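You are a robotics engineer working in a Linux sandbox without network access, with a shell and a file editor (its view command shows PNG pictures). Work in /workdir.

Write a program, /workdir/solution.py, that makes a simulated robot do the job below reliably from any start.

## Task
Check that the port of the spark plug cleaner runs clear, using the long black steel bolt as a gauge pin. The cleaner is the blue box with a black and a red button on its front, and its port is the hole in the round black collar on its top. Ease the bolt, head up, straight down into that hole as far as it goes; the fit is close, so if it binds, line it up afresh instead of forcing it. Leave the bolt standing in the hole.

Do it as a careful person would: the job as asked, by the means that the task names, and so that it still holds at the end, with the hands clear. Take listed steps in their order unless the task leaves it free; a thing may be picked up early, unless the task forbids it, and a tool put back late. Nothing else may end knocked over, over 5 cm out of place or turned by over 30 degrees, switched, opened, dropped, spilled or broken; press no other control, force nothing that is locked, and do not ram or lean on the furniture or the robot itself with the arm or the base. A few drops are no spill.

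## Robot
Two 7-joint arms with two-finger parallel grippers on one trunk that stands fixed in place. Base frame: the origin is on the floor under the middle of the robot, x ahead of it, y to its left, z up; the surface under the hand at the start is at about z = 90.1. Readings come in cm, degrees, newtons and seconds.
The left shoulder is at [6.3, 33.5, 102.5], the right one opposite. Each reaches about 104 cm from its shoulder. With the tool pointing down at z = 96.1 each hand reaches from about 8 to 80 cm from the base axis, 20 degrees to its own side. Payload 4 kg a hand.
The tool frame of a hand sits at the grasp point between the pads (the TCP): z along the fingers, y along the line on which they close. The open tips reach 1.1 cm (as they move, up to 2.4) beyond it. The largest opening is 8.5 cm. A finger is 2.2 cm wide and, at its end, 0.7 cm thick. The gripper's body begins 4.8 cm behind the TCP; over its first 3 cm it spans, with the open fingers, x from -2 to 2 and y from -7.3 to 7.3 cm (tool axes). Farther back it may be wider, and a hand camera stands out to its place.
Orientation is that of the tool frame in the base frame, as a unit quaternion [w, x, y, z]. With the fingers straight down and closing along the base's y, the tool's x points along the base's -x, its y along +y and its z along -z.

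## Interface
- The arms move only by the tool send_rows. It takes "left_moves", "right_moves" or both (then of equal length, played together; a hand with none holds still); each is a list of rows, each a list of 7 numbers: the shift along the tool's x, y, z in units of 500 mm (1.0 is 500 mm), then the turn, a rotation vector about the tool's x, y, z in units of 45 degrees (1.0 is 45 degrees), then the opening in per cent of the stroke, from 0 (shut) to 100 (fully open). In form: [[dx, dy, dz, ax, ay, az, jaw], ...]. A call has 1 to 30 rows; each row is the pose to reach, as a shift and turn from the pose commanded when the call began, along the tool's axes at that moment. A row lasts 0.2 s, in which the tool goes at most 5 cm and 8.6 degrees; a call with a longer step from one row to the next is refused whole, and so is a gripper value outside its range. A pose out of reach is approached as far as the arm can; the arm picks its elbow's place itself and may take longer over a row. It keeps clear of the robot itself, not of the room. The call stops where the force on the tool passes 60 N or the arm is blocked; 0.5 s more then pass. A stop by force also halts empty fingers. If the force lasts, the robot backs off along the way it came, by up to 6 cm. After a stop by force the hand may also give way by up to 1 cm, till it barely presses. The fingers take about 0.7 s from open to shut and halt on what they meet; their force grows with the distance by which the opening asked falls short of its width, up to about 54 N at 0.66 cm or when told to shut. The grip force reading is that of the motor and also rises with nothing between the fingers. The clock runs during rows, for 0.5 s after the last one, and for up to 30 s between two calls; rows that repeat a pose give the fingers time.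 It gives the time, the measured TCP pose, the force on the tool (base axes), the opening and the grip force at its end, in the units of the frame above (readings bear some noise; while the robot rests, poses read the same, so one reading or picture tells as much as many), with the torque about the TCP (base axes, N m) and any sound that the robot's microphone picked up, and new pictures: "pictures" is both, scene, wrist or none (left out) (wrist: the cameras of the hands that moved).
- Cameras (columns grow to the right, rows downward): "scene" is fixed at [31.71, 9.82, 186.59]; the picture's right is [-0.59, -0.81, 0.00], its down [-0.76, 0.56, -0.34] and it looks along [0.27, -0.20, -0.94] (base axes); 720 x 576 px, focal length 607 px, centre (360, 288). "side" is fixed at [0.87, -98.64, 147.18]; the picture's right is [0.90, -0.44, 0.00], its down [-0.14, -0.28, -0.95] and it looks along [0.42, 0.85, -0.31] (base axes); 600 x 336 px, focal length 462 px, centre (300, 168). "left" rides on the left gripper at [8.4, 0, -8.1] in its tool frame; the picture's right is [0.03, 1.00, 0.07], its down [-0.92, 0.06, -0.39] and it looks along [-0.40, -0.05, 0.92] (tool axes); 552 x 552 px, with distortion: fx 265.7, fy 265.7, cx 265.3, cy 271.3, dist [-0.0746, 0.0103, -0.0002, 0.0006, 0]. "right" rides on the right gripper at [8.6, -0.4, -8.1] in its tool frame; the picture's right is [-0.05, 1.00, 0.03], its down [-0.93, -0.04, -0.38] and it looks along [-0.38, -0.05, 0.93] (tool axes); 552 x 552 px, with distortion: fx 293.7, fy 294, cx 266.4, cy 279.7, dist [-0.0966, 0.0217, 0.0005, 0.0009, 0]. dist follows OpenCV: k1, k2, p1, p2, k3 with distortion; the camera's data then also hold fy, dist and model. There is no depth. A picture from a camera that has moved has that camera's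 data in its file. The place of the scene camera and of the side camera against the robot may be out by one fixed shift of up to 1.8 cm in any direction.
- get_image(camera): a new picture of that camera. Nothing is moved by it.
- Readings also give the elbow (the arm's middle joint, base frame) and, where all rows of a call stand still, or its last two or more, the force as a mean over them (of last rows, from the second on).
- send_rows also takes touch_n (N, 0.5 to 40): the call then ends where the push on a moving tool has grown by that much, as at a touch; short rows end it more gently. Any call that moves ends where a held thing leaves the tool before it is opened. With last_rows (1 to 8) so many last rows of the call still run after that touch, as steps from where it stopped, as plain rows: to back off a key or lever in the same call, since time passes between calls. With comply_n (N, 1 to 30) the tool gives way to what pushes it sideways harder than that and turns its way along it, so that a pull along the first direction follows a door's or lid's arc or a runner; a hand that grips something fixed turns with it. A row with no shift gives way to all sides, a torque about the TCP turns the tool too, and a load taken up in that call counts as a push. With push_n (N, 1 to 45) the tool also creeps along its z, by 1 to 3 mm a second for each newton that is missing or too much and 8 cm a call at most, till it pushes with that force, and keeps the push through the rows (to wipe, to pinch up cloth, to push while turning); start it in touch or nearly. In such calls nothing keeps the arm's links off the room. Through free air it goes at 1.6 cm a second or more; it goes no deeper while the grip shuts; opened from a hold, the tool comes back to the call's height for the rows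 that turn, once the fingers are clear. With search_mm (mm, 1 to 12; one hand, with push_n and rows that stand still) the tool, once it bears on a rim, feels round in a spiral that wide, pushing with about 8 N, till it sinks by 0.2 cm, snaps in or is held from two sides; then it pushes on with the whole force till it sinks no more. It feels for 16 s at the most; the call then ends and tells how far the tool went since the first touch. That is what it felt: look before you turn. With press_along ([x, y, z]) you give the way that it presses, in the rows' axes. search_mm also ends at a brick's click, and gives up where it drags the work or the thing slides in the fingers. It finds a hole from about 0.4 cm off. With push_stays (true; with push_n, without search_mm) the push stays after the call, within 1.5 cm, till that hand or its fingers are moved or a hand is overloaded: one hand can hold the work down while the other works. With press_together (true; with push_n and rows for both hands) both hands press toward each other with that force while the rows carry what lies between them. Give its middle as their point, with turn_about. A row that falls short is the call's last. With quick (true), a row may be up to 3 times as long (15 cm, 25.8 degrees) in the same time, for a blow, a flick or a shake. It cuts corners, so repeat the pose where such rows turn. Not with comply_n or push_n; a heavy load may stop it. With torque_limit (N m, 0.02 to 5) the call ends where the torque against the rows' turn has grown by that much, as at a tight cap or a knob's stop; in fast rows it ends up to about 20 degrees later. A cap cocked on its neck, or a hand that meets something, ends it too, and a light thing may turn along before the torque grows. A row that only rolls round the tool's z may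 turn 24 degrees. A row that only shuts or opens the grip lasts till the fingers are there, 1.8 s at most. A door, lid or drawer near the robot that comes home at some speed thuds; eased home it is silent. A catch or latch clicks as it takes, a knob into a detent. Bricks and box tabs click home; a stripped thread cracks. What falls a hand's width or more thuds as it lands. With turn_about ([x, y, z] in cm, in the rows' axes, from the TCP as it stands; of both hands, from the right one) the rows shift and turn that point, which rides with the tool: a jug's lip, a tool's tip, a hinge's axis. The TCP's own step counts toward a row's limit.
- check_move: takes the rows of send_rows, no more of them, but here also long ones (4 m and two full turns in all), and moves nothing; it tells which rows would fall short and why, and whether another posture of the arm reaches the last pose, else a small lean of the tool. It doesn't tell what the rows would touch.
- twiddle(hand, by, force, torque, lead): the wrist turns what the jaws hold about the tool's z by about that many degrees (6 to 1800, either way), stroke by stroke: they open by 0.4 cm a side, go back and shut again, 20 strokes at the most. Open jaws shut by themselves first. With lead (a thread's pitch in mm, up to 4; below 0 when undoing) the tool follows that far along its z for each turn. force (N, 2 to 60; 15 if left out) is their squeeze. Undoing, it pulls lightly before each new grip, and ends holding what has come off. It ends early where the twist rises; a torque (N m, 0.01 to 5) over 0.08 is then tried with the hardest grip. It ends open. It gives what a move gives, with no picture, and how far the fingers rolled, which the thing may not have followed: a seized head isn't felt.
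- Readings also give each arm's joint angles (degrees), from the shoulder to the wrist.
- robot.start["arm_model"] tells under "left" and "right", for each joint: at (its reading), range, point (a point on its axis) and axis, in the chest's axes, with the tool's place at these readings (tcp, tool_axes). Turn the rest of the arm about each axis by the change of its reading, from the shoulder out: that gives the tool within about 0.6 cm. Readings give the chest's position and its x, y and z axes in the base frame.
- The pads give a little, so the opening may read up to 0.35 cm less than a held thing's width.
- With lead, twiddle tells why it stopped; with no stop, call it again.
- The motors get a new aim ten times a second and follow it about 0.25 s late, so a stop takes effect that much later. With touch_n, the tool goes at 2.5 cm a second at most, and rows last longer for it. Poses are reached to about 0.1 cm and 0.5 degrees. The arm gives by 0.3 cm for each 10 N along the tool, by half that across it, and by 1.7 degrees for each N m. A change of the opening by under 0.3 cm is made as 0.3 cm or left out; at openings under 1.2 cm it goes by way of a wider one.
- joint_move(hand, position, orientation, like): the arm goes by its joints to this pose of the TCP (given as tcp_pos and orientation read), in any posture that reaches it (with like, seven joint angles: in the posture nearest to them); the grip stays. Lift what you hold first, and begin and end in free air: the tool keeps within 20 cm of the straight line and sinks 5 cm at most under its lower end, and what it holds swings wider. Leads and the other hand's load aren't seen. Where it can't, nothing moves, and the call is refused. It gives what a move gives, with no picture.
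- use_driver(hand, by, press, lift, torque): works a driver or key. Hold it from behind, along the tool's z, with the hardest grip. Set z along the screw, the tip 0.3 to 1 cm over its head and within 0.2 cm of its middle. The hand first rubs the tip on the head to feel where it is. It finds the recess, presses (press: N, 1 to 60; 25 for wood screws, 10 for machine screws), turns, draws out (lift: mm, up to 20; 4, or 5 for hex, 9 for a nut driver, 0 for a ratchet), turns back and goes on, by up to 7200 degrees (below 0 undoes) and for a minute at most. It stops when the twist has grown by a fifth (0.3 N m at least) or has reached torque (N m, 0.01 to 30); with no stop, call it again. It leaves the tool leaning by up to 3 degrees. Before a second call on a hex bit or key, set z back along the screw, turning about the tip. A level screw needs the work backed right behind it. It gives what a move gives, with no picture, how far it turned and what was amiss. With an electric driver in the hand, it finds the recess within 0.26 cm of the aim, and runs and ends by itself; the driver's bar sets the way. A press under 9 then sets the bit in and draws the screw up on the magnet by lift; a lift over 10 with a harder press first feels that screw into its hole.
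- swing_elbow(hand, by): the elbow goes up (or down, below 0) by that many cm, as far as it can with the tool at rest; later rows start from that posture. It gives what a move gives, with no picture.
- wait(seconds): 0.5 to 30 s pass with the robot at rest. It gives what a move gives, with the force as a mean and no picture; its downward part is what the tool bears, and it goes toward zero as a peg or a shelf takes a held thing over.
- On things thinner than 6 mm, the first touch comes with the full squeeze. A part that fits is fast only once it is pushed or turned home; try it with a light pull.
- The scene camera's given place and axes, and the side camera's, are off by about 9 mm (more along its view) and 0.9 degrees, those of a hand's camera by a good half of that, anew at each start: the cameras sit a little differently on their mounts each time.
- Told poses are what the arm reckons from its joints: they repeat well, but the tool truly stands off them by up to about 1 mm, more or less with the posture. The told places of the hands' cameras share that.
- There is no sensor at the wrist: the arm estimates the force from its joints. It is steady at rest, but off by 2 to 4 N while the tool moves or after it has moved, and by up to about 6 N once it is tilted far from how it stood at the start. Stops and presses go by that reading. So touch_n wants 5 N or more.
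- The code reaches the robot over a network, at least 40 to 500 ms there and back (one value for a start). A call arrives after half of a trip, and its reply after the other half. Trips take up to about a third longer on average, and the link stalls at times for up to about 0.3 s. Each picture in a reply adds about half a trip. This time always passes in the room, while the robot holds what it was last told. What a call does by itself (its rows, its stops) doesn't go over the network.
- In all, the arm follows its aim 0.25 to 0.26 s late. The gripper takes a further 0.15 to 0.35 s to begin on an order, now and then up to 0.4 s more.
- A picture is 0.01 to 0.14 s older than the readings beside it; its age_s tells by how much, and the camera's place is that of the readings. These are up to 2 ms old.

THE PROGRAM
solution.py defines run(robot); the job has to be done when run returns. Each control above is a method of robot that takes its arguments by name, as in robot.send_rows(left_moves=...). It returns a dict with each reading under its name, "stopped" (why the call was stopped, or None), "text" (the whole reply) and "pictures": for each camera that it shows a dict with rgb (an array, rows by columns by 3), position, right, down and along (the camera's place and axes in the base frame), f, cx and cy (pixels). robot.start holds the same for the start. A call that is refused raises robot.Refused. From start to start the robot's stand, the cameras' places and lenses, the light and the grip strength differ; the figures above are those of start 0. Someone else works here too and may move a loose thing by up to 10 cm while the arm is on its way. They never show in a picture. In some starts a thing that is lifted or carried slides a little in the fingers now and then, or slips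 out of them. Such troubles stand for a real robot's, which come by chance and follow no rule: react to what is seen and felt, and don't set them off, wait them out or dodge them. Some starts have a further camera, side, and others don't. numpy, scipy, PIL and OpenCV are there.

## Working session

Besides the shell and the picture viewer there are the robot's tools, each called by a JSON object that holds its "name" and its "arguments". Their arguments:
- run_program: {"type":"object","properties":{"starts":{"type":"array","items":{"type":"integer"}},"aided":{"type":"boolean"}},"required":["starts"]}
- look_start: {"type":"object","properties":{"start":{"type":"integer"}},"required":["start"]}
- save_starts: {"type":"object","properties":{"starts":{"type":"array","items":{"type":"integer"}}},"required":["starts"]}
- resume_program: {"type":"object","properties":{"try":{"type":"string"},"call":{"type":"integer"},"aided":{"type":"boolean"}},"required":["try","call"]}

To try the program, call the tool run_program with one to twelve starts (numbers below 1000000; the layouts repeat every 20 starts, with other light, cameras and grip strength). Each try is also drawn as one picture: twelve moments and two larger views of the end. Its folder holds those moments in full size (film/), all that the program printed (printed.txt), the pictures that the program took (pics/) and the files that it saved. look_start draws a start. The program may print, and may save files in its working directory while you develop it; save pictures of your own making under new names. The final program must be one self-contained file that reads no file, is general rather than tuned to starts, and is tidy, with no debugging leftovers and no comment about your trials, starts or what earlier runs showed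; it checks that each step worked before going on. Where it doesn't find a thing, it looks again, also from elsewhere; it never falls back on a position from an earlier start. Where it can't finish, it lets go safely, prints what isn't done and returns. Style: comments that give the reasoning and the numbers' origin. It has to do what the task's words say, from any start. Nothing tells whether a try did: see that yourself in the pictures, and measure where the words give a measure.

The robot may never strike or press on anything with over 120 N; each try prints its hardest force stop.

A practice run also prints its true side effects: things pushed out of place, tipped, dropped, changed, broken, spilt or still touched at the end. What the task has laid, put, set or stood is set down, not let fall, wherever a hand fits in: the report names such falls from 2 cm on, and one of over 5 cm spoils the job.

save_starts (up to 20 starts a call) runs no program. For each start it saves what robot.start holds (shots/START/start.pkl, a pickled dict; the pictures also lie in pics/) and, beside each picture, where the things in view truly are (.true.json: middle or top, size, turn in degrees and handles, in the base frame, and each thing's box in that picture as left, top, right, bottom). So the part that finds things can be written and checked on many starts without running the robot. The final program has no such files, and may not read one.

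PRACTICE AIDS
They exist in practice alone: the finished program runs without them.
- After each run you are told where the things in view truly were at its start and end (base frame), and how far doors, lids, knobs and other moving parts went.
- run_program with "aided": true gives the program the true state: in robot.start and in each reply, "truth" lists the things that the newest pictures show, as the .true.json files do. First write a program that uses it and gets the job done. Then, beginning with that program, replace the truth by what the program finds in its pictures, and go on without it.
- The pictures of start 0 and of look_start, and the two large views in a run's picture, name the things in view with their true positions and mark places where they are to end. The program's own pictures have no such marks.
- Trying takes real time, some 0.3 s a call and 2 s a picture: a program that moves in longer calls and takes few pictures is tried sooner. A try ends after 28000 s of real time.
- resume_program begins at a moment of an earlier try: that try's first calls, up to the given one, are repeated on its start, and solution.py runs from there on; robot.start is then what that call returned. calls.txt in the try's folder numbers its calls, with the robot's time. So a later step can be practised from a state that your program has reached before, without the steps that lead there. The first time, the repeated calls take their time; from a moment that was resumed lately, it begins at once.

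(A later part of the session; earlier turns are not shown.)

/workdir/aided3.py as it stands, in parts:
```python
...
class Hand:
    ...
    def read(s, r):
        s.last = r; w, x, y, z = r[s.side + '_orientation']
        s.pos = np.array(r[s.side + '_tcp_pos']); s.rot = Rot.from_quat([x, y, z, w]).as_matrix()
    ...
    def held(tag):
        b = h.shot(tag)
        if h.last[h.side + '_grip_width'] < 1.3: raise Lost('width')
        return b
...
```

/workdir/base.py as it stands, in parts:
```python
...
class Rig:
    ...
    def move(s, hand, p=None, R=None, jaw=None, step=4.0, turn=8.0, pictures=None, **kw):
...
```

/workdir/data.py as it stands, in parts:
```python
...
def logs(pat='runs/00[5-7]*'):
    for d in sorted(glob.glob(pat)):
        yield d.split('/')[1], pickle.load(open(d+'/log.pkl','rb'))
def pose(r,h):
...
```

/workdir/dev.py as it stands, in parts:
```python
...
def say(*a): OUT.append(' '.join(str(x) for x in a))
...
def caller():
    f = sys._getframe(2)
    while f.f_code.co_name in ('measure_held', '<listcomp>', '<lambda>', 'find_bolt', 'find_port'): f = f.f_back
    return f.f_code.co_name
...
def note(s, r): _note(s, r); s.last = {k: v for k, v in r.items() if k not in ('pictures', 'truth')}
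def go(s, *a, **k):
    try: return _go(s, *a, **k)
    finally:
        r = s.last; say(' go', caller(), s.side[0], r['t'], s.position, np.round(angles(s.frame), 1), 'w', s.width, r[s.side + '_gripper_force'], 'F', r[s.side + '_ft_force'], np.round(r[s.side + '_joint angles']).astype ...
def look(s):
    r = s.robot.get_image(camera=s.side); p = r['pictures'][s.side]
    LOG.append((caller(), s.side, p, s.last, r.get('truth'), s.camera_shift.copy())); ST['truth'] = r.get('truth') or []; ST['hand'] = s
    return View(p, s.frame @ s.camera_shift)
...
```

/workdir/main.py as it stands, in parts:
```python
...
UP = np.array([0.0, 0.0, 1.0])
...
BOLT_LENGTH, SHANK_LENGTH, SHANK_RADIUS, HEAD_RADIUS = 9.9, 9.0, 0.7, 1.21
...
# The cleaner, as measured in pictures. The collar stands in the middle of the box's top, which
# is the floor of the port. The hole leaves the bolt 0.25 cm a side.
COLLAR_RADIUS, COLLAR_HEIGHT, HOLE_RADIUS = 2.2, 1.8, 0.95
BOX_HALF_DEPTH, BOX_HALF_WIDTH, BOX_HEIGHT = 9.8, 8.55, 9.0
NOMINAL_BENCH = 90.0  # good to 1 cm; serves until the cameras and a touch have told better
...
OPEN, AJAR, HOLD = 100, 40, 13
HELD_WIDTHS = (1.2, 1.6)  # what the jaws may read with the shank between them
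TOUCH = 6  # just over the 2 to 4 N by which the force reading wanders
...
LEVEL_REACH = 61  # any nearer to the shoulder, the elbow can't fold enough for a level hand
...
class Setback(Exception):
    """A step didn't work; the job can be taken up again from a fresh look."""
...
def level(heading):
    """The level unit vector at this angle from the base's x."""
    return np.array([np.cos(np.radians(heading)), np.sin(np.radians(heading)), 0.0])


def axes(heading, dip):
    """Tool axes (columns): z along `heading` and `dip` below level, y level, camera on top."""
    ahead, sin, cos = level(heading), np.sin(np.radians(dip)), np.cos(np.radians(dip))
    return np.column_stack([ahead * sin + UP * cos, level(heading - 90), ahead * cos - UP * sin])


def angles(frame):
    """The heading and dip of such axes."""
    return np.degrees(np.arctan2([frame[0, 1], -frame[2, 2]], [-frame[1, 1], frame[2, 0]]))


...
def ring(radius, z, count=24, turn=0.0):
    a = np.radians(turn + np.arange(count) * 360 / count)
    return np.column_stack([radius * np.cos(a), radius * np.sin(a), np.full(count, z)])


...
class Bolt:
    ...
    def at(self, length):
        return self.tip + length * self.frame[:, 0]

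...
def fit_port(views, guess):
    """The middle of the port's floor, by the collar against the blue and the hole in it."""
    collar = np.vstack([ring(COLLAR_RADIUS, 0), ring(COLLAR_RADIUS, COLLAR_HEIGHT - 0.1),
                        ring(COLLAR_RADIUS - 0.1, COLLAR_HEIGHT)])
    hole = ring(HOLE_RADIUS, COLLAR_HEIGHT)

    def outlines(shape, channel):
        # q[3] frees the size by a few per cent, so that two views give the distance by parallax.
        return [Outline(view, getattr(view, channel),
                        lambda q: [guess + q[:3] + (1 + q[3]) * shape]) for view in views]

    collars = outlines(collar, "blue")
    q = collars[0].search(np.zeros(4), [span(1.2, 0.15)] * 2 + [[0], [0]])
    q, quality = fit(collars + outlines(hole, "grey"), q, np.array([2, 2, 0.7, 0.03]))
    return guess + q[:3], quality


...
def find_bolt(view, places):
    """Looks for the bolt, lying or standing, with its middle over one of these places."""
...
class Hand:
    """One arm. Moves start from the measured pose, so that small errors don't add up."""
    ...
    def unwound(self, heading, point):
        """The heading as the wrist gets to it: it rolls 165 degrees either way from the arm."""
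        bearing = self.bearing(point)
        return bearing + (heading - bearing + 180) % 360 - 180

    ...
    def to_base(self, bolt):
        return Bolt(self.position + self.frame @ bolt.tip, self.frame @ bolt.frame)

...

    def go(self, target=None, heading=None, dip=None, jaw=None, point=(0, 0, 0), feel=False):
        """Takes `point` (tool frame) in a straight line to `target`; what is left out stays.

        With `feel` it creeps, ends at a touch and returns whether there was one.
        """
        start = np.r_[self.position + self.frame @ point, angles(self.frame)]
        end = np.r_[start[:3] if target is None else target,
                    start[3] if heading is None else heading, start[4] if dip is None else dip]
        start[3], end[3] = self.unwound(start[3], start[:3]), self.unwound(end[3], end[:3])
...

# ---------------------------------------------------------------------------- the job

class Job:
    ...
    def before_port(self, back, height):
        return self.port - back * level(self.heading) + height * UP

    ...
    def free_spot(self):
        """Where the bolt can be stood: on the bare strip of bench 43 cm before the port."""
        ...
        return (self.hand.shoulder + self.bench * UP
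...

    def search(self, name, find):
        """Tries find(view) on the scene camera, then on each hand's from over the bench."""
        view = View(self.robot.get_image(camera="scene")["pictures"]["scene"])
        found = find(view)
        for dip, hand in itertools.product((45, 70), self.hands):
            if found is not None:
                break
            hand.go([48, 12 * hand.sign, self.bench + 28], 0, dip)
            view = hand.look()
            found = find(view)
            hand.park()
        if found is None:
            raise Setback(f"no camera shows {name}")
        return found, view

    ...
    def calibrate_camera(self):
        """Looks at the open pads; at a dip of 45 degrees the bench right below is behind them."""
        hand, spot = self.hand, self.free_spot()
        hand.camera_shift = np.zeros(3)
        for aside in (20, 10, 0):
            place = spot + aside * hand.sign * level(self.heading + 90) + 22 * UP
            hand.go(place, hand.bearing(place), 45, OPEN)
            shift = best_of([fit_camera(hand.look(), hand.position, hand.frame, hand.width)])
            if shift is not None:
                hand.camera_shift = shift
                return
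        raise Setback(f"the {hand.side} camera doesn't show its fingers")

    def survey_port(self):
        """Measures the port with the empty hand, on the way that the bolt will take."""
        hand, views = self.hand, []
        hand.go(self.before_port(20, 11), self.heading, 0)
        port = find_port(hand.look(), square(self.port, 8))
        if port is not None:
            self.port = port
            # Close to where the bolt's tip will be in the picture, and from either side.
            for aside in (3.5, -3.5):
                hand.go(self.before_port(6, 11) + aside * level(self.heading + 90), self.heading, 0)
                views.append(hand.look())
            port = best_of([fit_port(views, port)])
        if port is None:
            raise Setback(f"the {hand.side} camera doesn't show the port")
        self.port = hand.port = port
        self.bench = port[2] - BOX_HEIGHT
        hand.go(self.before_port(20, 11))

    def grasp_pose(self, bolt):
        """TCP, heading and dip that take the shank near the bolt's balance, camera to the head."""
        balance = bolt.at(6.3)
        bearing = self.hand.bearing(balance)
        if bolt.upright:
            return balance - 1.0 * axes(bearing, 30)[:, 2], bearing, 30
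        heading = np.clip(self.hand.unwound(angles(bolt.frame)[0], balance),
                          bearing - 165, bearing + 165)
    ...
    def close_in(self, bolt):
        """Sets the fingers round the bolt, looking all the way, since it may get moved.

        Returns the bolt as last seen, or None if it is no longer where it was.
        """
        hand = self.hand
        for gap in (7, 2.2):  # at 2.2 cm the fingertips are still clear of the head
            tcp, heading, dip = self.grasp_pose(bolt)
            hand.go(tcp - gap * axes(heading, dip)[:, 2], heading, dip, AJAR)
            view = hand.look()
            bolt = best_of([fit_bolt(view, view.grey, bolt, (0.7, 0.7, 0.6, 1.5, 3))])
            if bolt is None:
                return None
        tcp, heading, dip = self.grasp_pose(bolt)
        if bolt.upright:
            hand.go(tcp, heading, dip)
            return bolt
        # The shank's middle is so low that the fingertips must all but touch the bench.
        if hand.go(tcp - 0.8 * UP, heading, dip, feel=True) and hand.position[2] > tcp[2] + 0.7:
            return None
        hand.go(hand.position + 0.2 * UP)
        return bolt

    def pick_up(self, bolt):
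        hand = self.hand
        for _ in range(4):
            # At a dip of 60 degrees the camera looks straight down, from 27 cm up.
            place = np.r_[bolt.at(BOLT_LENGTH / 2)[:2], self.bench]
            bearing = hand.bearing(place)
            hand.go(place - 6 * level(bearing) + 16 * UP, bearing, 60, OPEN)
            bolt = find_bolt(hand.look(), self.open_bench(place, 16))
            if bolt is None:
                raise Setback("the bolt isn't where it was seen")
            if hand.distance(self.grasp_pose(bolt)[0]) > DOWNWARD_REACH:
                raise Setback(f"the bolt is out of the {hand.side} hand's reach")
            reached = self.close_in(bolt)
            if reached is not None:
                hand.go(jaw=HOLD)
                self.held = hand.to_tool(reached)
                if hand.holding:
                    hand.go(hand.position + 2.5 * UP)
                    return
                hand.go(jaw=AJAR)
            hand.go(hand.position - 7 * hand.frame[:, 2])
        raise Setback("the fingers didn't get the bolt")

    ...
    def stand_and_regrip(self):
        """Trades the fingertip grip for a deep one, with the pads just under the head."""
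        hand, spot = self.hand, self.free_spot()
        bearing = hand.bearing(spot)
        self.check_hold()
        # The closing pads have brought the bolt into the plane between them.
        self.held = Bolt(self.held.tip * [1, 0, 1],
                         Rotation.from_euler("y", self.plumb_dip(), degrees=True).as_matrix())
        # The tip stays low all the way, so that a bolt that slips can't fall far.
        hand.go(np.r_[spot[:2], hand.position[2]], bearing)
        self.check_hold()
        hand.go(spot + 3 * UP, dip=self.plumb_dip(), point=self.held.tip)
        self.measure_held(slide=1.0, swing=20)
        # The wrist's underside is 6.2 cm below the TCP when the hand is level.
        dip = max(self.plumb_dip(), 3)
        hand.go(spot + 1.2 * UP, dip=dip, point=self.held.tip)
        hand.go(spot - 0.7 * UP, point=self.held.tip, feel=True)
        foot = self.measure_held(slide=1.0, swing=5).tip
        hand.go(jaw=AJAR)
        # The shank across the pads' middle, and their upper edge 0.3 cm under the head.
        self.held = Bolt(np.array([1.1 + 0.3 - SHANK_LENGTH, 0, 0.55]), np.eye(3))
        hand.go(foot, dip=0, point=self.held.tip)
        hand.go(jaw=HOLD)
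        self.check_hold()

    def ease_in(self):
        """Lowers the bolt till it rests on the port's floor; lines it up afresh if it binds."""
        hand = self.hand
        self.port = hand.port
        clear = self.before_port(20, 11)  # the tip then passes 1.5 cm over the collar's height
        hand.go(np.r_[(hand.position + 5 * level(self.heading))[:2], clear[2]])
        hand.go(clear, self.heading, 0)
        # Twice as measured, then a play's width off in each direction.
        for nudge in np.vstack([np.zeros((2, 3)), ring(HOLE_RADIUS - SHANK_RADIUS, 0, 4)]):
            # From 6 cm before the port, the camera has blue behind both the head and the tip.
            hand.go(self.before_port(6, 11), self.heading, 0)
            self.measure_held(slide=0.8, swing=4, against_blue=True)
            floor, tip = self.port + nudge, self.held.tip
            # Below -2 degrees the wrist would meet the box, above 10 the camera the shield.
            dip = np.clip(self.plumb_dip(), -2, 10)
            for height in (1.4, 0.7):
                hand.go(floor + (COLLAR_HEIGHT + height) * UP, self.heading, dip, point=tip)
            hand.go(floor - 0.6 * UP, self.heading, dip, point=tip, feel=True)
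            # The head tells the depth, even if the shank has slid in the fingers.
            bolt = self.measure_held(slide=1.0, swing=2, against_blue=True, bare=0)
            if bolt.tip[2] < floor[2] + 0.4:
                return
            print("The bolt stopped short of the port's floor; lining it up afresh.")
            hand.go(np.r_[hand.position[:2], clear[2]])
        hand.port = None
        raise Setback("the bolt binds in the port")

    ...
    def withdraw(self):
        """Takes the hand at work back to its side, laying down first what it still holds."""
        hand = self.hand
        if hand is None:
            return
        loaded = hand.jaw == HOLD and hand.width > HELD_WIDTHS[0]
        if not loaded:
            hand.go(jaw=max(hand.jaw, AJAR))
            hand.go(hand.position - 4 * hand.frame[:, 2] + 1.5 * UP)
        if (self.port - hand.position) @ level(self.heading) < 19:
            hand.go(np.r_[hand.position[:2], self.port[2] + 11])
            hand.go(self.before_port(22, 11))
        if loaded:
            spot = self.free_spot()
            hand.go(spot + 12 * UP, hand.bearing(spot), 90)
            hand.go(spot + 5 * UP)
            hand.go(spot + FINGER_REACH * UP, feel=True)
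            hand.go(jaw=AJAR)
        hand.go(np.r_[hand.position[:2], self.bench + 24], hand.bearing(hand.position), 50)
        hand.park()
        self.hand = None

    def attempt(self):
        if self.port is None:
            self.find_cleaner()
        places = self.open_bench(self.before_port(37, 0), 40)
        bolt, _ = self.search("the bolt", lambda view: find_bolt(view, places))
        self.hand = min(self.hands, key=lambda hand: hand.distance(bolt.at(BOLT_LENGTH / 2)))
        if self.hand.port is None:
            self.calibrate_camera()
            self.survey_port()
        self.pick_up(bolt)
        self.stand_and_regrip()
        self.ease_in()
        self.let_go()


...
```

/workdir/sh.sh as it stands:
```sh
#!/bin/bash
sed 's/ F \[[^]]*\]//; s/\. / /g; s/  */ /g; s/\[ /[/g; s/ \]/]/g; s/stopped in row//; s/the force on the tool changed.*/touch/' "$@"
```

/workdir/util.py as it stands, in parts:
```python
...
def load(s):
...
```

View /workdir/pics/a.png

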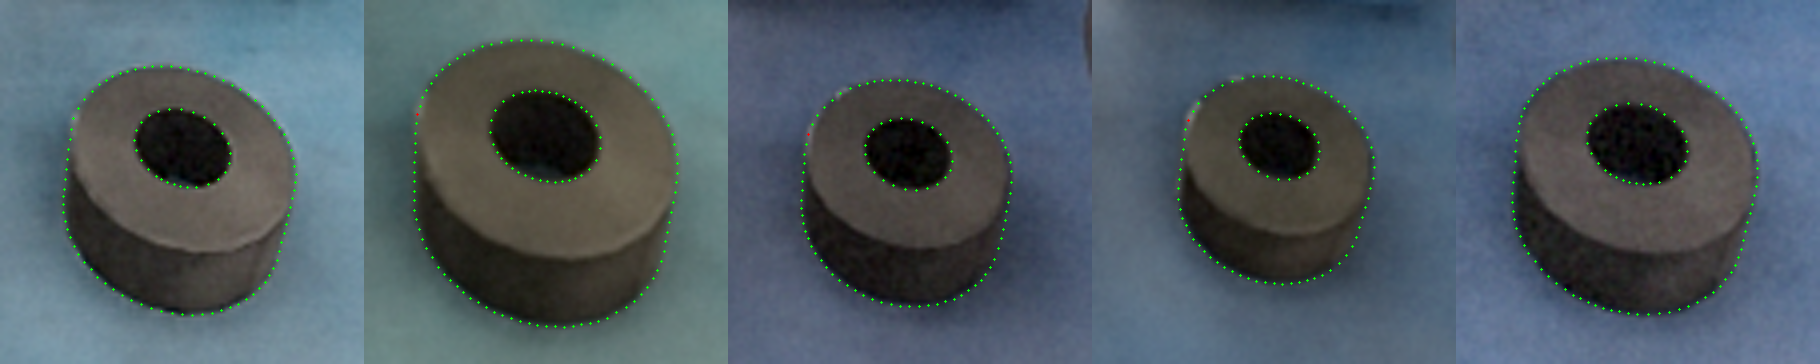

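```bash
cd /workdir && python3 - <<'E'
s=open('main.py').read()
def rep(a,b):
    global s
    assert s.count(a)==1,(a,s.count(a)); s=s.replace(a,b)
def between(a,b,new):
    global s
    i=s.index(a); j=s.index(b,i); s=s[:i]+new+s[j:]
rep("HOLE_RADIUS = 2.2, 1.8, 0.95","HOLE_RADIUS = 2.2, 2.0, 0.93")
rep("The hole leaves the bolt 0.25 cm a side.","The hole leaves the bolt just over 0.2 cm a side.")
between("    collar = np.vstack([ring(COLLAR_RADIUS, 0)","    hole = ring",'''    collar = np.vstack([ring(COLLAR_RADIUS - inset, z) for inset, z in (  # with rounded edges
        (0.12, 0), (0, 0.12), (0, COLLAR_HEIGHT - 0.12), (0.12, COLLAR_HEIGHT))])
''')
between("    def go(self, target=None","# ---------------------------------------------------------------------------- the job",'''    def go(self, target=None, heading=None, dip=None, jaw=None, point=(0, 0, 0), creep=None):
        """Takes `point` (tool frame) in a straight line to `target`; what is left out stays.

        With `creep` (cm a second) it ends at a touch, and returns whether there was one.
        """
        start = np.r_[self.position + self.frame @ point, angles(self.frame)]
        end = np.r_[start[:3] if target is None else target,
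                    start[3] if heading is None else heading, start[4] if dip is None else dip]
        start[3], end[3] = self.unwound(start[3], start[:3]), self.unwound(end[3], end[:3])
        self.jaw = self.jaw if jaw is None else jaw
        # A row lasts 0.2 s and may go 5 cm and 8.6 degrees.
        count = 1 + int(max(np.linalg.norm((end - start)[:3]) / (0.2 * creep if creep else 3.5),
                            np.linalg.norm((end - start)[3:]) / 7))
        poses = []
        for q in np.linspace(start, end, count + 1)[1:]:
            frame = self.frame if heading is None and dip is None else axes(*q[3:])
            poses.append((q[:3] - frame @ point, frame))
        for first in range(0, count, 30):
            stretch = poses[first:first + 30]
            rows = [np.r_[self.frame.T @ (tcp - self.position) / 50,
                          Rotation.from_matrix(self.frame.T @ frame).as_rotvec(degrees=True) / 45,
                          self.jaw].tolist() for tcp, frame in stretch]
            reply = self.robot.send_rows(**{self.side + "_moves": rows},
                                         **({"touch_n": TOUCH} if creep else {}))
            self.note(reply)
            if reply["stopped"]:
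                if creep and "as was asked" in reply["stopped"]:
                    return True
                raise Setback(reply["stopped"])
            if np.linalg.norm(stretch[-1][0] - self.position) > 1.5:
                raise Setback(f"the {self.side} arm fell short of its aim")
        return False

    def swing_to(self, target, dip):
        """Goes by the joints to the plain posture: elbow up, the whole arm in one upright plane.

        From there the wrist bends straight through between pointing down and level; from a
        twisted posture it would wind itself up against a joint's stop.
        """
        bearing = self.bearing(target)
        orientation = np.roll(Rotation.from_matrix(axes(bearing, dip)).as_quat(), 1)
        reply = self.robot.joint_move(
            hand=self.side, position=target.tolist(), orientation=orientation.tolist(),
            like=[float(-self.sign * bearing), 30, 0, 90, 0, 2 * dip - 80, 0])
        self.note(reply)
        if reply["stopped"]:
            raise Setback(reply["stopped"])

    def park(self):
        """Goes to its own side, high over the bench and out of the scene camera's way."""
        self.swing_to(np.array([44, 40 * self.sign, NOMINAL_BENCH + 30]), 90)


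''')
rep('''            hand.go([48, 12 * hand.sign, self.bench + 28], 0, dip)
''','''            hand.swing_to(np.array([50, 10 * hand.sign, self.bench + 28]), dip)
''')
between("        for aside in (20, 10, 0):","            shift = best_of",'''        for turn in (0, 8, 16):
            bearing = hand.bearing(spot) + turn * hand.sign
            hand.swing_to(hand.shoulder + LEVEL_REACH * level(bearing) + (self.bench + 18) * UP, 40)
            hand.go(jaw=OPEN)
''')
rep("at a dip of 45 degrees the bench right below is behind them","at a dip of 40 degrees the bench right below is behind them")
rep('''        hand.go(self.before_port(20, 11), self.heading, 0)
        port = find_port''','''        hand.swing_to(self.free_spot() + 20 * UP, 0)
        hand.go(self.before_port(20, 11), self.heading, 0)
        port = find_port''')
rep('''                hand.go(self.before_port(6, 11) + aside * level(self.heading + 90), self.heading, 0)''','''                hand.go(self.before_port(6, 11) + aside * level(self.heading + 90))''')
rep('''        self.bench = port[2] - BOX_HEIGHT
        hand.go(self.before_port(20, 11))''','''        self.bench = port[2] - BOX_HEIGHT
        self.back_away()

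    def back_away(self):
        """Leaves the cleaner, level and over all that stands on it, and unbends the wrist."""
        hand, clear = self.hand, self.before_port(20, 11)
        hand.go(np.r_[hand.position[:2], clear[2]])
        hand.go(clear)
        spot = self.free_spot()
        hand.go(spot + 20 * UP, hand.bearing(spot), 0)''')
between("            # At a dip of 60 degrees the camera","            bolt = find_bolt(hand.look()",'''            # The camera is then 23 cm over the bolt, and sees well past the 10 cm it may move.
            place = np.r_[bolt.at(BOLT_LENGTH / 2)[:2], self.bench]
            hand.swing_to(place - 3 * level(hand.bearing(place)) + 14 * UP, 75)
''')
rep("heading, dip, feel=True) and","heading, dip, creep=1.2) and")
rep("hand.go(tcp - 0.8 * UP,","hand.go(tcp - UP,")
rep('''        hand.go(spot + 1.2 * UP, dip=dip, point=self.held.tip)
        hand.go(spot - 0.7 * UP, point=self.held.tip, feel=True)''','''        hand.go(spot + UP, dip=dip, point=self.held.tip)
        hand.go(hand.position - 1.8 * UP, creep=0.7)''')
between("            for height in (1.4, 0.7):","            # The head tells the depth",'''            hand.go(floor + (COLLAR_HEIGHT + 1.2) * UP, self.heading, dip, point=tip)
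            for _ in range(3):
                hand.go(floor + (COLLAR_HEIGHT + 0.7) * UP, point=tip)
                if np.linalg.norm((hand.to_base(self.held).tip - floor)[:2]) < 0.05:
                    break
            hand.go(hand.position - (COLLAR_HEIGHT + 1.3) * UP, creep=0.6)
''')
between("        loaded = hand.jaw == HOLD","    def attempt",'''        loaded = hand.jaw == HOLD and hand.width > HELD_WIDTHS[0]
        if not loaded:
            hand.go(jaw=max(hand.jaw, AJAR))
            hand.go(hand.position - 3 * hand.frame[:, 2])
        if angles(hand.frame)[1] < 20 and (self.port - hand.position) @ level(self.heading) < 30:
            self.back_away()
        hand.go(np.r_[hand.position[:2], max(hand.position[2], self.bench + 14)])
        if loaded:
            spot = self.free_spot()
            hand.swing_to(spot + 14 * UP, 90)
            hand.go(spot + 1.5 * UP, creep=2)
            hand.go(jaw=AJAR)
            hand.go(spot + 14 * UP)
        hand.park()
        self.hand = None

''')
open('main.py','w').write(s)
d=open('dev.py').read()
d=d.replace("def look(s):","""_swing = Hand.swing_to
def swing_to(s, *a):
    try: return _swing(s, *a)
    finally:
        r = s.last; say(' sw', caller(), s.side[0], r['t'], s.position, np.round(angles(s.frame), 1), 'w', s.width, np.round(r[s.side + '_joint angles']).astype(int), (r['stopped'] or '')[:70])
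Hand.swing_to = swing_to
def look(s):""")
d=d.replace("    finally:\n        open('out.txt'","    finally:\n        for t in robot.get_image(camera='scene').get('truth') or []:\n            if t['name'] in ('long M14 bolt', 'plug port'): say('END', t['name'], t.get('centre', t.get('top')), t.get('tilt'))\n        open('out.txt'")
open('dev.py','w').write(d)
E
cat main.py dev.py > solution.py; python3 -c "import solution"
```

```text
(no output)
```

{"name": "run_program", "arguments": {"starts": [0,103,115,29,25], "aided": true}}

```text
start 0: the program ran to its end; ended at 170 s after 85 calls; force stops 0; side effects: none; picture: runs/009_start0/film.png
truly, at the start (base frame, cm): long M14 bolt middle [43.8, -4.2, 91.0], turned -93.0 degrees; plug port top [80.8, -4.0, 99.1], turned -93.0 degrees; 68 mm wheel bearing middle [56.3, 17.5, 91.2], turned -109.0 degrees; 68 mm wheel bearing middle [54.9, 30.9, 91.2], turned -116.0 degrees; tail lamp bulb middle [60.5, -14.3, 92.6], turned -48.0 degrees; spark plug middle [65.3, 12.5, 91.0], turned -97.0 degrees; bearing packer feed lever middle [75.2, 17.1, 122.2], turned to -0.0 degrees (shut 0.0, open 70.0); spark plug middle [65.6, 8.1, 91.0], turned -94.0 degrees; spark plug middle [65.4, 4.6, 91.0], turned -94.0 degrees; spark plug middle [65.3, 0.4, 91.0], turned -75.0 degrees; tail lamp bulb middle [63.9, -26.7, 92.6], turned -119.0 degrees; radiator cap middle [56.3, -37.2, 90.8], turned -138.0 degrees; blast button middle [70.1, 1.0, 95.6], slid to -0.0 (shut 0.0, open 0.4); tail lamp bulb middle [67.2, -16.7, 92.6], turned -102.0 degrees
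truly, at the end (base frame, cm): long M14 bolt middle [80.8, -3.9, 104.1], turned -153.0 degrees; plug port top [80.8, -4.0, 99.1], turned -93.0 degrees; tool battery middle [54.1, -48.6, 93.3], turned -125.0 degrees; radiator cap middle [56.3, -37.2, 90.8], turned -138.0 degrees; 68 mm wheel bearing middle [54.9, 30.9, 91.2], turned -116.0 degrees; shop sponge middle [32.3, 51.4, 91.9]; sanding block middle [48.5, 56.0, 91.6], turned 3.0 degrees; 68 mm wheel bearing middle [58.9, 46.2, 91.2], turned -48.0 degrees; vent button middle [65.6, -53.8, 96.1], slid to -0.0 (shut 0.0, open 0.4); cap tester pump middle [73.9, -55.7, 108.3], turned to -0.0 degrees (shut 0.0, open 32.0); tail lamp bulb middle [63.9, -26.7, 92.6], turned -119.0 degrees; heater dial middle [70.6, 44.6, 94.4], turned to 0.0 degrees (shut 0.0, open 120.0); tool battery middle [53.1, -63.9, 93.3], turned -93.0 degrees; 68 mm wheel bearing middle [56.3, 17.5, 91.2], turned -109.0 degrees; bearing packer feed lever middle [75.2, 17.1, 122.2], turned to -0.0 degrees (shut 0.0, open 70.0); bulb test button middle [73.7, -29.8, 94.5], slid to -0.0 (shut 0.0, open 0.4)
truly, parts that move: bearing packer feed lever turns from 0 (shut) to 70 (open) degrees: -0 at the start, -0 to -0 on the way, -0 at the end; blast button slides from 0 (shut) to 4 (open) mm: -0 at the start, -0 to -0 on the way, -0 at the end; heater dial turns from 0 (shut) to 120 (open) degrees: 0 at the start, 0 to 0 on the way, 0 at the end; bearing packer quill slides from 0 (shut) to 75 (open) mm: -0 at the start, -0 to -0 on the way, -0 at the end; vent button slides from 0 (shut) to 4 (open) mm: -0 at the start, -0 to -0 on the way, -0 at the end; cap tester pump turns from 0 (shut) to 32 (open) degrees: -0 at the start, -0 to -0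 on the way, -0 at the end; bulb test button slides from 0 (shut) to 4 (open) mm: -0 at the start, -0 to -0 on the way, -0 at the end; spark button slides from 0 (shut) to 4 (open) mm: -0 at the start, -0 to -0 on the way, -0 at the end
Setback: stopped in row 9 (right hand): the held thing left the tool; the commanded pose is now the measured one.
The port runs clear: the bolt stands in it, head up, as deep as it goes.

start 103: the program ran to its end; ended at 122 s after 61 calls; force stops 0; side effects: none; picture: runs/009_start103/film.png
truly, at the start (base frame, cm): long M14 bolt middle [47.6, -0.9, 91.8], turned -84.0 degrees; plug port top [84.2, 5.0, 99.9], turned -84.0 degrees; 68 mm wheel bearing middle [55.5, 26.5, 91.9], turned -74.0 degrees; tail lamp bulb middle [64.0, -9.6, 93.3], turned -71.0 degrees; tail lamp bulb middle [65.7, -3.2, 93.3], turned -102.0 degrees; 68 mm wheel bearing middle [54.5, 38.2, 91.9], turned -79.0 degrees; spark plug middle [67.3, 14.6, 91.8], turned -85.0 degrees; spark plug middle [67.0, 18.9, 91.8], turned -99.0 degrees; spark plug middle [67.7, 11.2, 91.8], turned -85.0 degrees; bearing packer feed lever middle [75.5, 25.0, 123.0], turned to -0.0 degrees (shut 0.0, open 70.0); spark plug middle [68.0, 7.4, 91.8], turned -88.0 degrees; blast button middle [72.9, 8.3, 96.4], slid to -0.0 (shut 0.0, open 0.4)
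truly, at the end (base frame, cm): 
truly, parts that move: bearing packer feed lever turns from 0 (shut) to 70 (open) degrees: -0 at the start, -0 to -0 on the way, -0 at the end; blast button slides from 0 (shut) to 4 (open) mm: -0 at the start, -0 to -0 on the way, -0 at the end; heater dial turns from 0 (shut) to 120 (open) degrees: 0 at the start, 0 to 0 on the way, 0 at the end; bearing packer quill slides from 0 (shut) to 75 (open) mm: -0 at the start, -0 to -0 on the way, -0 at the end; vent button slides from 0 (shut) to 4 (open) mm: -0 at the start, -0 to -0 on the way, -0 at the end; cap tester pump turns from 0 (shut) to 32 (open) degrees: -0 at the start, -0 to -0 on the way, -0 at the end; spark button slides from 0 (shut) to 4 (open) mm: -0 at the start, -0 to -0 on the way, -0 at the end; plug shield turns from 0 (shut) to 100 (open) degrees: 95.7 at the start, 95.7 to 95.7 on the way, 95.7 at the end
The port runs clear: the bolt stands in it, head up, as deep as it goes.

start 115: the program ran to its end; ended at 332 s after 170 calls; force stops 0; side effects: none; picture: runs/009_start115/film.png
truly, at the start (base frame, cm): long M14 bolt middle [50.8, -3.1, 91.4], turned -85.0 degrees; plug port top [87.5, 1.9, 99.5], turned -85.0 degrees; 68 mm wheel bearing middle [59.2, 22.5, 91.5], turned -68.0 degrees; tail lamp bulb middle [68.2, -9.6, 92.9], turned -139.0 degrees; 68 mm wheel bearing middle [57.3, 39.1, 91.5], turned -33.0 degrees; shop sponge middle [32.3, 50.6, 92.2]
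truly, at the end (base frame, cm): long M14 bolt middle [83.1, 3.2, 101.6], turned -104.0 degrees; plug port top [87.5, 1.9, 99.5], turned -85.0 degrees; 68 mm wheel bearing middle [57.3, 39.1, 91.5], turned -33.0 degrees; sanding block middle [51.9, 52.3, 92.0], turned 27.0 degrees; shop sponge middle [32.3, 50.6, 92.2]; 68 mm wheel bearing middle [59.2, 22.5, 91.5], turned -68.0 degrees; 68 mm wheel bearing middle [67.8, 43.0, 91.5], turned -69.0 degrees; tool battery middle [68.5, -49.4, 93.7], turned -107.0 degrees; heater dial middle [71.1, 48.7, 94.8], turned to 0.0 degrees (shut 0.0, open 120.0); bearing packer feed lever middle [79.2, 22.1, 122.5], turned to -0.0 degrees (shut 0.0, open 70.0); radiator cap middle [71.3, -38.4, 91.2], turned -37.0 degrees; bearing packer quill middle [82.3, 28.5, 107.8], slid to -0.0 (shut 0.0, open 7.5); tool battery middle [70.4, -62.3, 93.7], turned -101.0 degrees; wire brush middle [49.2, 78.0, 92.5], turned -75.0 degrees
truly, parts that move: heater dial turns from 0 (shut) to 120 (open) degrees: 0 at the start, 0 to 0 on the way, 0 at the end; bearing packer feed lever turns from 0 (shut) to 70 (open) degrees: -0 at the start, -0 to -0 on the way, -0 at the end; bearing packer quill slides from 0 (shut) to 75 (open) mm: -0 at the start, -0 to -0 on the way, -0 at the end; blast button slides from 0 (shut) to 4 (open) mm: -0 at the start, -0 to -0 on the way, -0 at the end; spark button slides from 0 (shut) to 4 (open) mm: -0 at the start, -0 to -0 on the way, -0 at the end; plug shield turns from 0 (shut) to 100 (open) degrees: 100 at the start, 100 to 100 on the way, 100 at the end; bulb test button slides from 0 (shut) to 4 (open) mm: -0 at the start, -0 to -0 on the way, -0 at the end
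Setback: the bolt has slipped: the jaws read 1.16 cm.
Setback: the bolt has slipped: the jaws read 1.08 cm.
Setback: the bolt has slipped: the jaws read 1.12 cm.
Setback: the bolt isn't seen standing in the port.
Setback: the bolt isn't where it was seen.
Setback: no camera shows the bolt.
Setback: no camera shows the bolt.
Not done: the bolt doesn't stand in the port, so the port isn't checked.

start 29: the program ran to its end; ended at 126 s after 57 calls; force stops 0; side effects: none; picture: runs/009_start29/film.png
truly, at the start (base frame, cm): long M14 bolt middle [46.0, -10.0, 90.7], turned -97.0 degrees; plug port top [82.9, -12.3, 98.8], turned -97.0 degrees; tail lamp bulb middle [60.1, -18.2, 92.3], turned -50.0 degrees; tail lamp bulb middle [67.0, -31.2, 92.3], turned -119.0 degrees; tail lamp bulb middle [68.2, -22.2, 92.3], turned -105.0 degrees; 68 mm wheel bearing middle [61.1, 10.2, 90.9], turned -110.0 degrees; spark lead's boot middle [75.7, -18.4, 99.6], turned -7.0 degrees; spark button middle [71.8, -13.0, 95.3], slid to -0.0 (shut 0.0, open 0.4); bearing packer feed lever middle [78.8, 9.1, 121.9], turned to -0.0 degrees (shut 0.0, open 70.0); spark plug middle [68.3, -7.1, 90.7], turned -68.0 degrees; radiator cap middle [63.2, -46.3, 90.5], turned -49.0 degrees; spark plug middle [67.3, -3.3, 90.7], turned -83.0 degrees; blast button middle [72.6, -6.6, 95.3], slid to -0.0 (shut 0.0, open 0.4); tool battery middle [54.2, -56.1, 93.0], turned -57.0 degrees; bulb test button middle [74.0, -37.7, 94.2], slid to -0.0 (shut 0.0, open 0.4); spark plug middle [68.2, 1.0, 90.7], turned -88.0 degrees
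truly, at the end (base frame, cm): long M14 bolt middle [83.0, -12.3, 103.8], turned -96.0 degrees; plug port top [82.9, -12.3, 98.8], turned -97.0 degrees; shop sponge middle [38.5, 46.3, 91.6]; tool battery middle [54.2, -56.1, 93.0], turned -57.0 degrees; 68 mm wheel bearing middle [63.0, 34.7, 90.9], turned -71.0 degrees; sanding block middle [64.2, 45.5, 91.3], turned -38.0 degrees; radiator cap middle [63.2, -46.3, 90.5], turned -49.0 degrees; tail lamp bulb middle [67.0, -31.2, 92.3], turned -119.0 degrees; tail lamp bulb middle [60.1, -18.2, 92.3], turned -50.0 degrees; 68 mm wheel bearing middle [64.1, 24.1, 90.9], turned -77.0 degrees; bulb test button middle [74.0, -37.7, 94.2], slid to -0.0 (shut 0.0, open 0.4); tail lamp bulb middle [68.2, -22.2, 92.3], turned -105.0 degrees; vent button middle [67.5, -64.0, 95.8], slid to -0.0 (shut 0.0, open 0.4); heater dial middle [76.2, 36.8, 94.1], turned to 0.0 degrees (shut 0.0, open 120.0); wire brush middle [60.4, 69.9, 91.8], turned -87.0 degrees; cap tester pump middle [75.7, -66.1, 108.0], turned to -0.0 degrees (shut 0.0, open 32.0)
truly, parts that move: spark button slides from 0 (shut) to 4 (open) mm: -0 at the start, -0 to -0 on the way, -0 at the end; bearing packer feed lever turns from 0 (shut) to 70 (open) degrees: -0 at the start, -0 to -0 on the way, -0 at the end; blast button slides from 0 (shut) to 4 (open) mm: -0 at the start, -0 to -0 on the way, -0 at the end; bulb test button slides from 0 (shut) to 4 (open) mm: -0 at the start, -0 to -0 on the way, -0 at the end; heater dial turns from 0 (shut) to 120 (open) degrees: 0 at the start, 0 to 0 on the way, 0 at the end; vent button slides from 0 (shut) to 4 (open) mm: -0 at the start, -0 to -0 on the way, -0 at the end; cap tester pump turns from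 0 (shut) to 32 (open) degrees: -0 at the start, -0 to -0 on the way, -0 at the end; bearing packer quill slides from 0 (shut) to 75 (open) mm: -0 at the start, -0 to -0 on the way, -0 at the end
The port runs clear: the bolt stands in it, head up, as deep as it goes.

start 25: the program ran to its end; ended at 116 s after 62 calls; force stops 0; side effects: none; picture: runs/009_start25/film.png
truly, at the start (base frame, cm): long M14 bolt middle [52.8, -1.1, 90.6], turned -87.0 degrees; plug port top [89.6, 2.7, 98.7], turned -87.0 degrees; tail lamp bulb middle [67.8, -12.3, 92.1], turned -109.0 degrees; 68 mm wheel bearing middle [62.3, 33.3, 90.7], turned -60.0 degrees
truly, at the end (base frame, cm): long M14 bolt middle [89.6, 2.8, 103.6], turned -97.0 degrees; plug port top [89.6, 2.7, 98.7], turned -87.0 degrees; shop sponge middle [35.9, 53.1, 91.4]; 68 mm wheel bearing middle [62.3, 33.3, 90.7], turned -60.0 degrees; tool battery middle [66.7, -50.1, 92.9], turned -77.0 degrees; sanding block middle [58.5, 58.4, 91.2], turned 13.0 degrees; 68 mm wheel bearing middle [66.6, 50.3, 90.7], turned -86.0 degrees; radiator cap middle [67.6, -29.4, 90.4], turned -61.0 degrees; heater dial middle [74.7, 50.0, 94.0], turned to 0.0 degrees (shut 0.0, open 120.0); bearing packer feed lever middle [82.0, 23.2, 121.8], turned to -0.0 degrees (shut 0.0, open 70.0); 68 mm wheel bearing middle [71.5, 29.4, 90.7], turned -75.0 degrees; bearing packer quill middle [85.2, 29.5, 107.0], slid to -0.0 (shut 0.0, open 7.5)
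truly, parts that move: heater dial turns from 0 (shut) to 120 (open) degrees: 0 at the start, 0 to 0 on the way, 0 at the end; bearing packer feed lever turns from 0 (shut) to 70 (open) degrees: -0 at the start, -0 to -0 on the way, -0 at the end; bearing packer quill slides from 0 (shut) to 75 (open) mm: -0 at the start, -0 to -0 on the way, -0 at the end; spark button slides from 0 (shut) to 4 (open) mm: -0 at the start, -0 to -0 on the way, -0 at the end; blast button slides from 0 (shut) to 4 (open) mm: -0 at the start, -0 to -0 on the way, -0 at the end; bulb test button slides from 0 (shut) to 4 (open) mm: -0 at the start, -0 to -0 on the way, -0 at the end; plug shield turns from 0 (shut) to 100 (open) degrees: 96.4 at the start, 96.4 to 96.4 on the way, 96.4 at the end
The port runs clear: the bolt stands in it, head up, as deep as it goes.
```

```bash
cd /workdir && grep -v 'go withdraw\|survey\|calibrate\|go close_in\|sw \|FIT search' runs/009_start115/out.txt | ./sh.sh | head -58 | cut -c1-150; grep END runs/009_start103/out.txt; cat > shw.py <<'E'
import sys; from data import *
L=pickle.load(open('runs/'+sys.argv[1]+'/log.pkl','rb')); ims=[]
for k in sys.argv[2:]:
    l=L[int(k)]; im=(255*(l[2]['rgb'][:,:,::-1]/255.)**.75).astype(np.uint8).copy(); im=cv2.resize(im,(460,460),interpolation=cv2.INTER_AREA); cv2.putText(im,k+' '+l[0],(5,20),0,.6,(0,255,255),2); ims.append(im)
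while len(ims)>4 and len(ims)%4: ims.append(ims[0]*0)
cv2.imwrite('pics/a.png',np.vstack([np.hstack(ims[i:i+4]) for i in range(0,len(ims),4)]))
E
```

```text
 go back_away r 34.7 [82.34 -2.09 110.39] [5.1 -0.1] w 8.52 0.1 [21 48 -19 86 -34 -55 37] 
 go back_away r 36.3 [67.68 0.23 110.32] [5.2 -0.1] w 8.52 0.1 [29 40 -22 107 -42 -73 34] 
 go back_away r 38.7 [43.39 15.1 110.47] [52.1 0] w 8.52 0.0 [28 32 -32 132 -4 -70 17] 
FIT pick_up 4 [0.99, 0.62, 0.31, 0.41, 0.29, 0.37] mid [50.82 -3.02 91.34] ang [4.4 87.8] tool [-2.06 0.42 12.88] err [0.02 0.08 -0.06] tilt 92
FIT close_in 5 [1.0] mid [50.78 -3.05 91.19] ang [4.5 88.3] tool [-1.27 -0.07 8.85] err [-0.02 0.05 -0.21] tilt 92
FIT close_in 6 [1.0] mid [50.84 -3.09 91.33] ang [4.4 87.7] tool [-1.13 0.06 3.69] err [0.04 0.01 -0.07] tilt 92
 go pick_up r 55.7 [52.26 -3 93.04] [4.7 94.3] w 1.4 21.5 [30 41 -3 68 0 74 -28] 
 go pick_up r 56.5 [52.27 -3 95.56] [4.7 94.1] w 1.4 21.8 [30 40 -3 66 0 78 -28] 
 go stand_and_regrip r 58.5 [43.4 14.94 95.54] [52.6 94.1] w 1.4 21.8 [48 50 -12 47 10 88 -4] 
 go stand_and_regrip r 62.1 [42.29 13.63 99.84] [52.4 6.2] w 1.28 18.5 [59 40 10 138 2 -82 -7] 
FIT stand_and_regrip 7 [1.0] mid [43.42 15.14 96.75] ang [52.4 6.1] tool [-2.86 -0.01 2.21] err [0.02 0.04 0.05] tilt 174
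 go stand_and_regrip r 63.8 [42.31 13.52 99.23] [52.4 3.2] w 1.28 18.3 [58 45 9 138 1 -90 -6] 
 go stand_and_regrip r 66.1 [42.34 13.54 98.49] [52.5 3.2] w 1.28 17.8 [58 46 9 138 1 -91 -6]  8 (right hand): touch
FIT stand_and_regrip 8 [1.0] mid [43.61 15.19 95.53] ang [52.5 3] tool [-2.84 -0.01 2.25] err [0.11 0.09 0.13] tilt 177
 go stand_and_regrip r 67.7 [42.33 13.54 98.46] [52.5 3.2] w 3.44 0.0 [58 46 9 138 1 -91 -6] 
 go stand_and_regrip r 68.4 [43.16 14.6 98.3] [52.4 0.1] w 3.44 0.1 [58 50 9 135 0 -95 -7] 
 go stand_and_regrip r 69.6 [43.11 14.58 98.26] [52.4 -0.1] w 1.16 0.0 [58 50 9 135 0 -95 -7] 
PRINT Setback: the bolt has slipped: the jaws read 1.16 cm.
 go back_away l 101.5 [82.16 -2.04 110.24] [4.7 0.1] w 8.52 0.1 [31 54 -18 73 -52 -62 51] 
 go back_away l 103.1 [67.76 0.14 110.26] [4.5 0] w 8.52 0.0 [36 42 -20 100 -55 -78 40] 
 go back_away l 105.2 [45.7 -13.09 110.12] [-49.1 -0] w 8.52 0.1 [27 31 -30 132 -4 -71 16] 
FIT pick_up 13 [0.99, 0.59, 0.29, 0.38, 0.23, 0.35] mid [47.21 19.1 91.17] ang [74.7 87.9] tool [-1 1.55 13.26] err [0.11 0.1 -0.13] tilt 93
FIT close_in 14 [0.99] mid [47.13 19.05 91.17] ang [74.5 88.5] tool [-1.42 -0.09 8.59] err [0.03 0.05 -0.13] tilt 93
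FIT close_in 15 [0.99] mid [47.18 19.1 91.22] ang [74.5 87.9] tool [-1.09 0.1 3.82] err [0.08 0.1 -0.08] tilt 93
 go pick_up l 124.1 [47.57 20.44 93.05] [74.6 94.3] w 1.32 14.1 [12 24 -2 99 -4 57 -86] 
 go pick_up l 124.9 [47.58 20.35 95.57] [74.6 94.2] w 1.08 0.0 [13 22 -1 97 -4 61 -86] 
PRINT Setback: the bolt has slipped: the jaws read 1.08 cm.
FIT pick_up 16 [0.87, 0.45, 0.35, 0.44, 0.33, 0.44] mid [50.02 17.78 91.19] ang [53.2 88.2] tool [-0.95 1.54 13.24] err [0.02 0.18 -0.11] tilt 93
FIT close_in 17 [0.9] mid [49.97 17.71 91.18] ang [52.7 88.2] tool [-1.41 -0.07 8.68] err [-0.03 0.11 -0.12] tilt 93
FIT close_in 18 [0.85] mid [50.01 17.73 91.29] ang [52.6 87.6] tool [-1.15 0.05 3.71] err [0.01 0.13 -0.01] tilt 93
 go pick_up l 148.5 [50.82 18.86 93.02] [52.9 93.9] w 1.32 14.9 [12 29 -5 90 -2 62 -68] 
 go pick_up l 149.3 [50.84 18.87 95.51] [52.9 93.9] w 1.12 0.0 [12 28 -4 88 -2 66 -68] 
PRINT Setback: the bolt has slipped: the jaws read 1.12 cm.
FIT pick_up 19 [0.9, 0.47, 0.37, 0.44, 0.36, 0.44] mid [50.2 17.77 91.19] ang [50.2 88.2] tool [-0.87 1.62 13.19] err [0.1 0.07 -0.11] tilt 93
FIT close_in 20 [0.93] mid [50.14 17.73 91.18] ang [49.9 88.3] tool [-1.36 -0.19 8.74] err [0.04 0.03 -0.12] tilt 93
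FIT close_in 21 [0.91] mid [50.25 17.76 91.26] ang [50 87.7] tool [-1.12 0.13 3.65] err [0.15 0.06 -0.04] tilt 93
 go pick_up l 171.6 [51.1 18.86 93.03] [49.6 93.9] w 1.36 14.9 [12 30 -5 90 -1 63 -65] 
 go pick_up l 172.4 [51.1 18.87 95.5] [49.6 93.7] w 1.32 14.7 [12 28 -5 87 -1 66 -65] 
 go stand_and_regrip l 176.0 [45.88 -13.08 95.58] [-49.6 93.7] w 1.32 15.3 [40 51 -24 47 18 88 -8] 
 go stand_and_regrip l 179.8 [44.65 -11.64 99.62] [-49.7 6.4] w 1.32 15.0 [61 41 18 138 3 -82 -12] 
FIT stand_and_regrip 22 [0.98] mid [45.72 -12.97 98.12] ang [-49.7 0.2] tool [-1.3 0.04 1.86] err [0.02 -0.07 0.02] tilt 180
 go stand_and_regrip l 182.7 [44.66 -11.67 97.69] [-49.7 5.6] w 1.32 14.3 [61 46 17 138 2 -88 -12] 
 go stand_and_regrip l 185.1 [44.67 -11.73 96.94] [-49.7 5.4] w 1.32 14.7 [60 48 16 138 2 -89 -12]  9 (left hand): touch
FIT stand_and_regrip 23 [0.99] mid [45.74 -13.05 95.45] ang [-49.7 -0.6] tool [-1.32 0.04 1.83] err [0.04 -0.05 0.05] tilt 179
 go stand_and_regrip l 187.1 [44.67 -11.73 96.95] [-49.7 5.9] w 3.36 0.0 [61 47 16 138 2 -88 -12] 
 go stand_and_regrip l 187.9 [45.43 -12.67 98.12] [-49.3 0] w 3.36 0.0 [60 51 15 136 -1 -95 -12] 
 go stand_and_regrip l 189.1 [45.43 -12.66 98.04] [-49.4 -0] w 1.32 15.3 [60 51 15 136 -1 -96 -12] 
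 go ease_in l 190.5 [50.43 -12.22 110.32] [-49.4 0.1] w 1.28 14.2 [57 30 20 129 11 -69 -14] 
 go ease_in l 192.7 [67.77 0.03 110.15] [4.6 0.1] w 1.24 13.7 [70 44 33 102 -66 -50 23] 
 go ease_in l 194.1 [81.61 1.38 110.27] [5 0.] w 1.24 13.2 [55 53 34 80 -65 -38 27] 
FIT ease_in 24 [0.96] mid [82.26 1.47 107.4] ang [5 0.1] tool [-2.87 -0.04 0.65] err [0.06 0.07 0.1] tilt 180
 go ease_in l 195.8 [86.98 1.8 110.27] [5 0.] w 1.24 14.1 [50 57 34 70 -68 -33 32] 
 go ease_in l 196.6 [86.95 1.81 109.73] [5 0.] w 1.24 13.2 [50 57 34 70 -68 -34 31] 
 go ease_in l 197.4 [87.01 1.75 109.73] [4.9 0] w 1.24 13.5 [50 58 34 70 -68 -33 31] 
 go ease_in l 203.4 [86.99 1.76 107.37] [5 -0.4] w 1.24 13.7 [50 60 33 70 -65 -35 27]  27 (left hand): touch
FIT ease_in 25 [1.0] mid [87.66 1.83 104.49] ang [5 -0.2] tool [-2.89 -0.02 0.65] err [0.06 0.03 0.09] tilt 180
 go let_go l 205.4 [87 1.8 107.26] [4.9 -0.4] w 3.4 0.0 [50 60 33 70 -65 -35 27] 
 go let_go l 206.7 [78.02 0.94 107.9] [5 -0.5] w 3.4 0.0 [59 52 33 87 -62 -44 21] 
```

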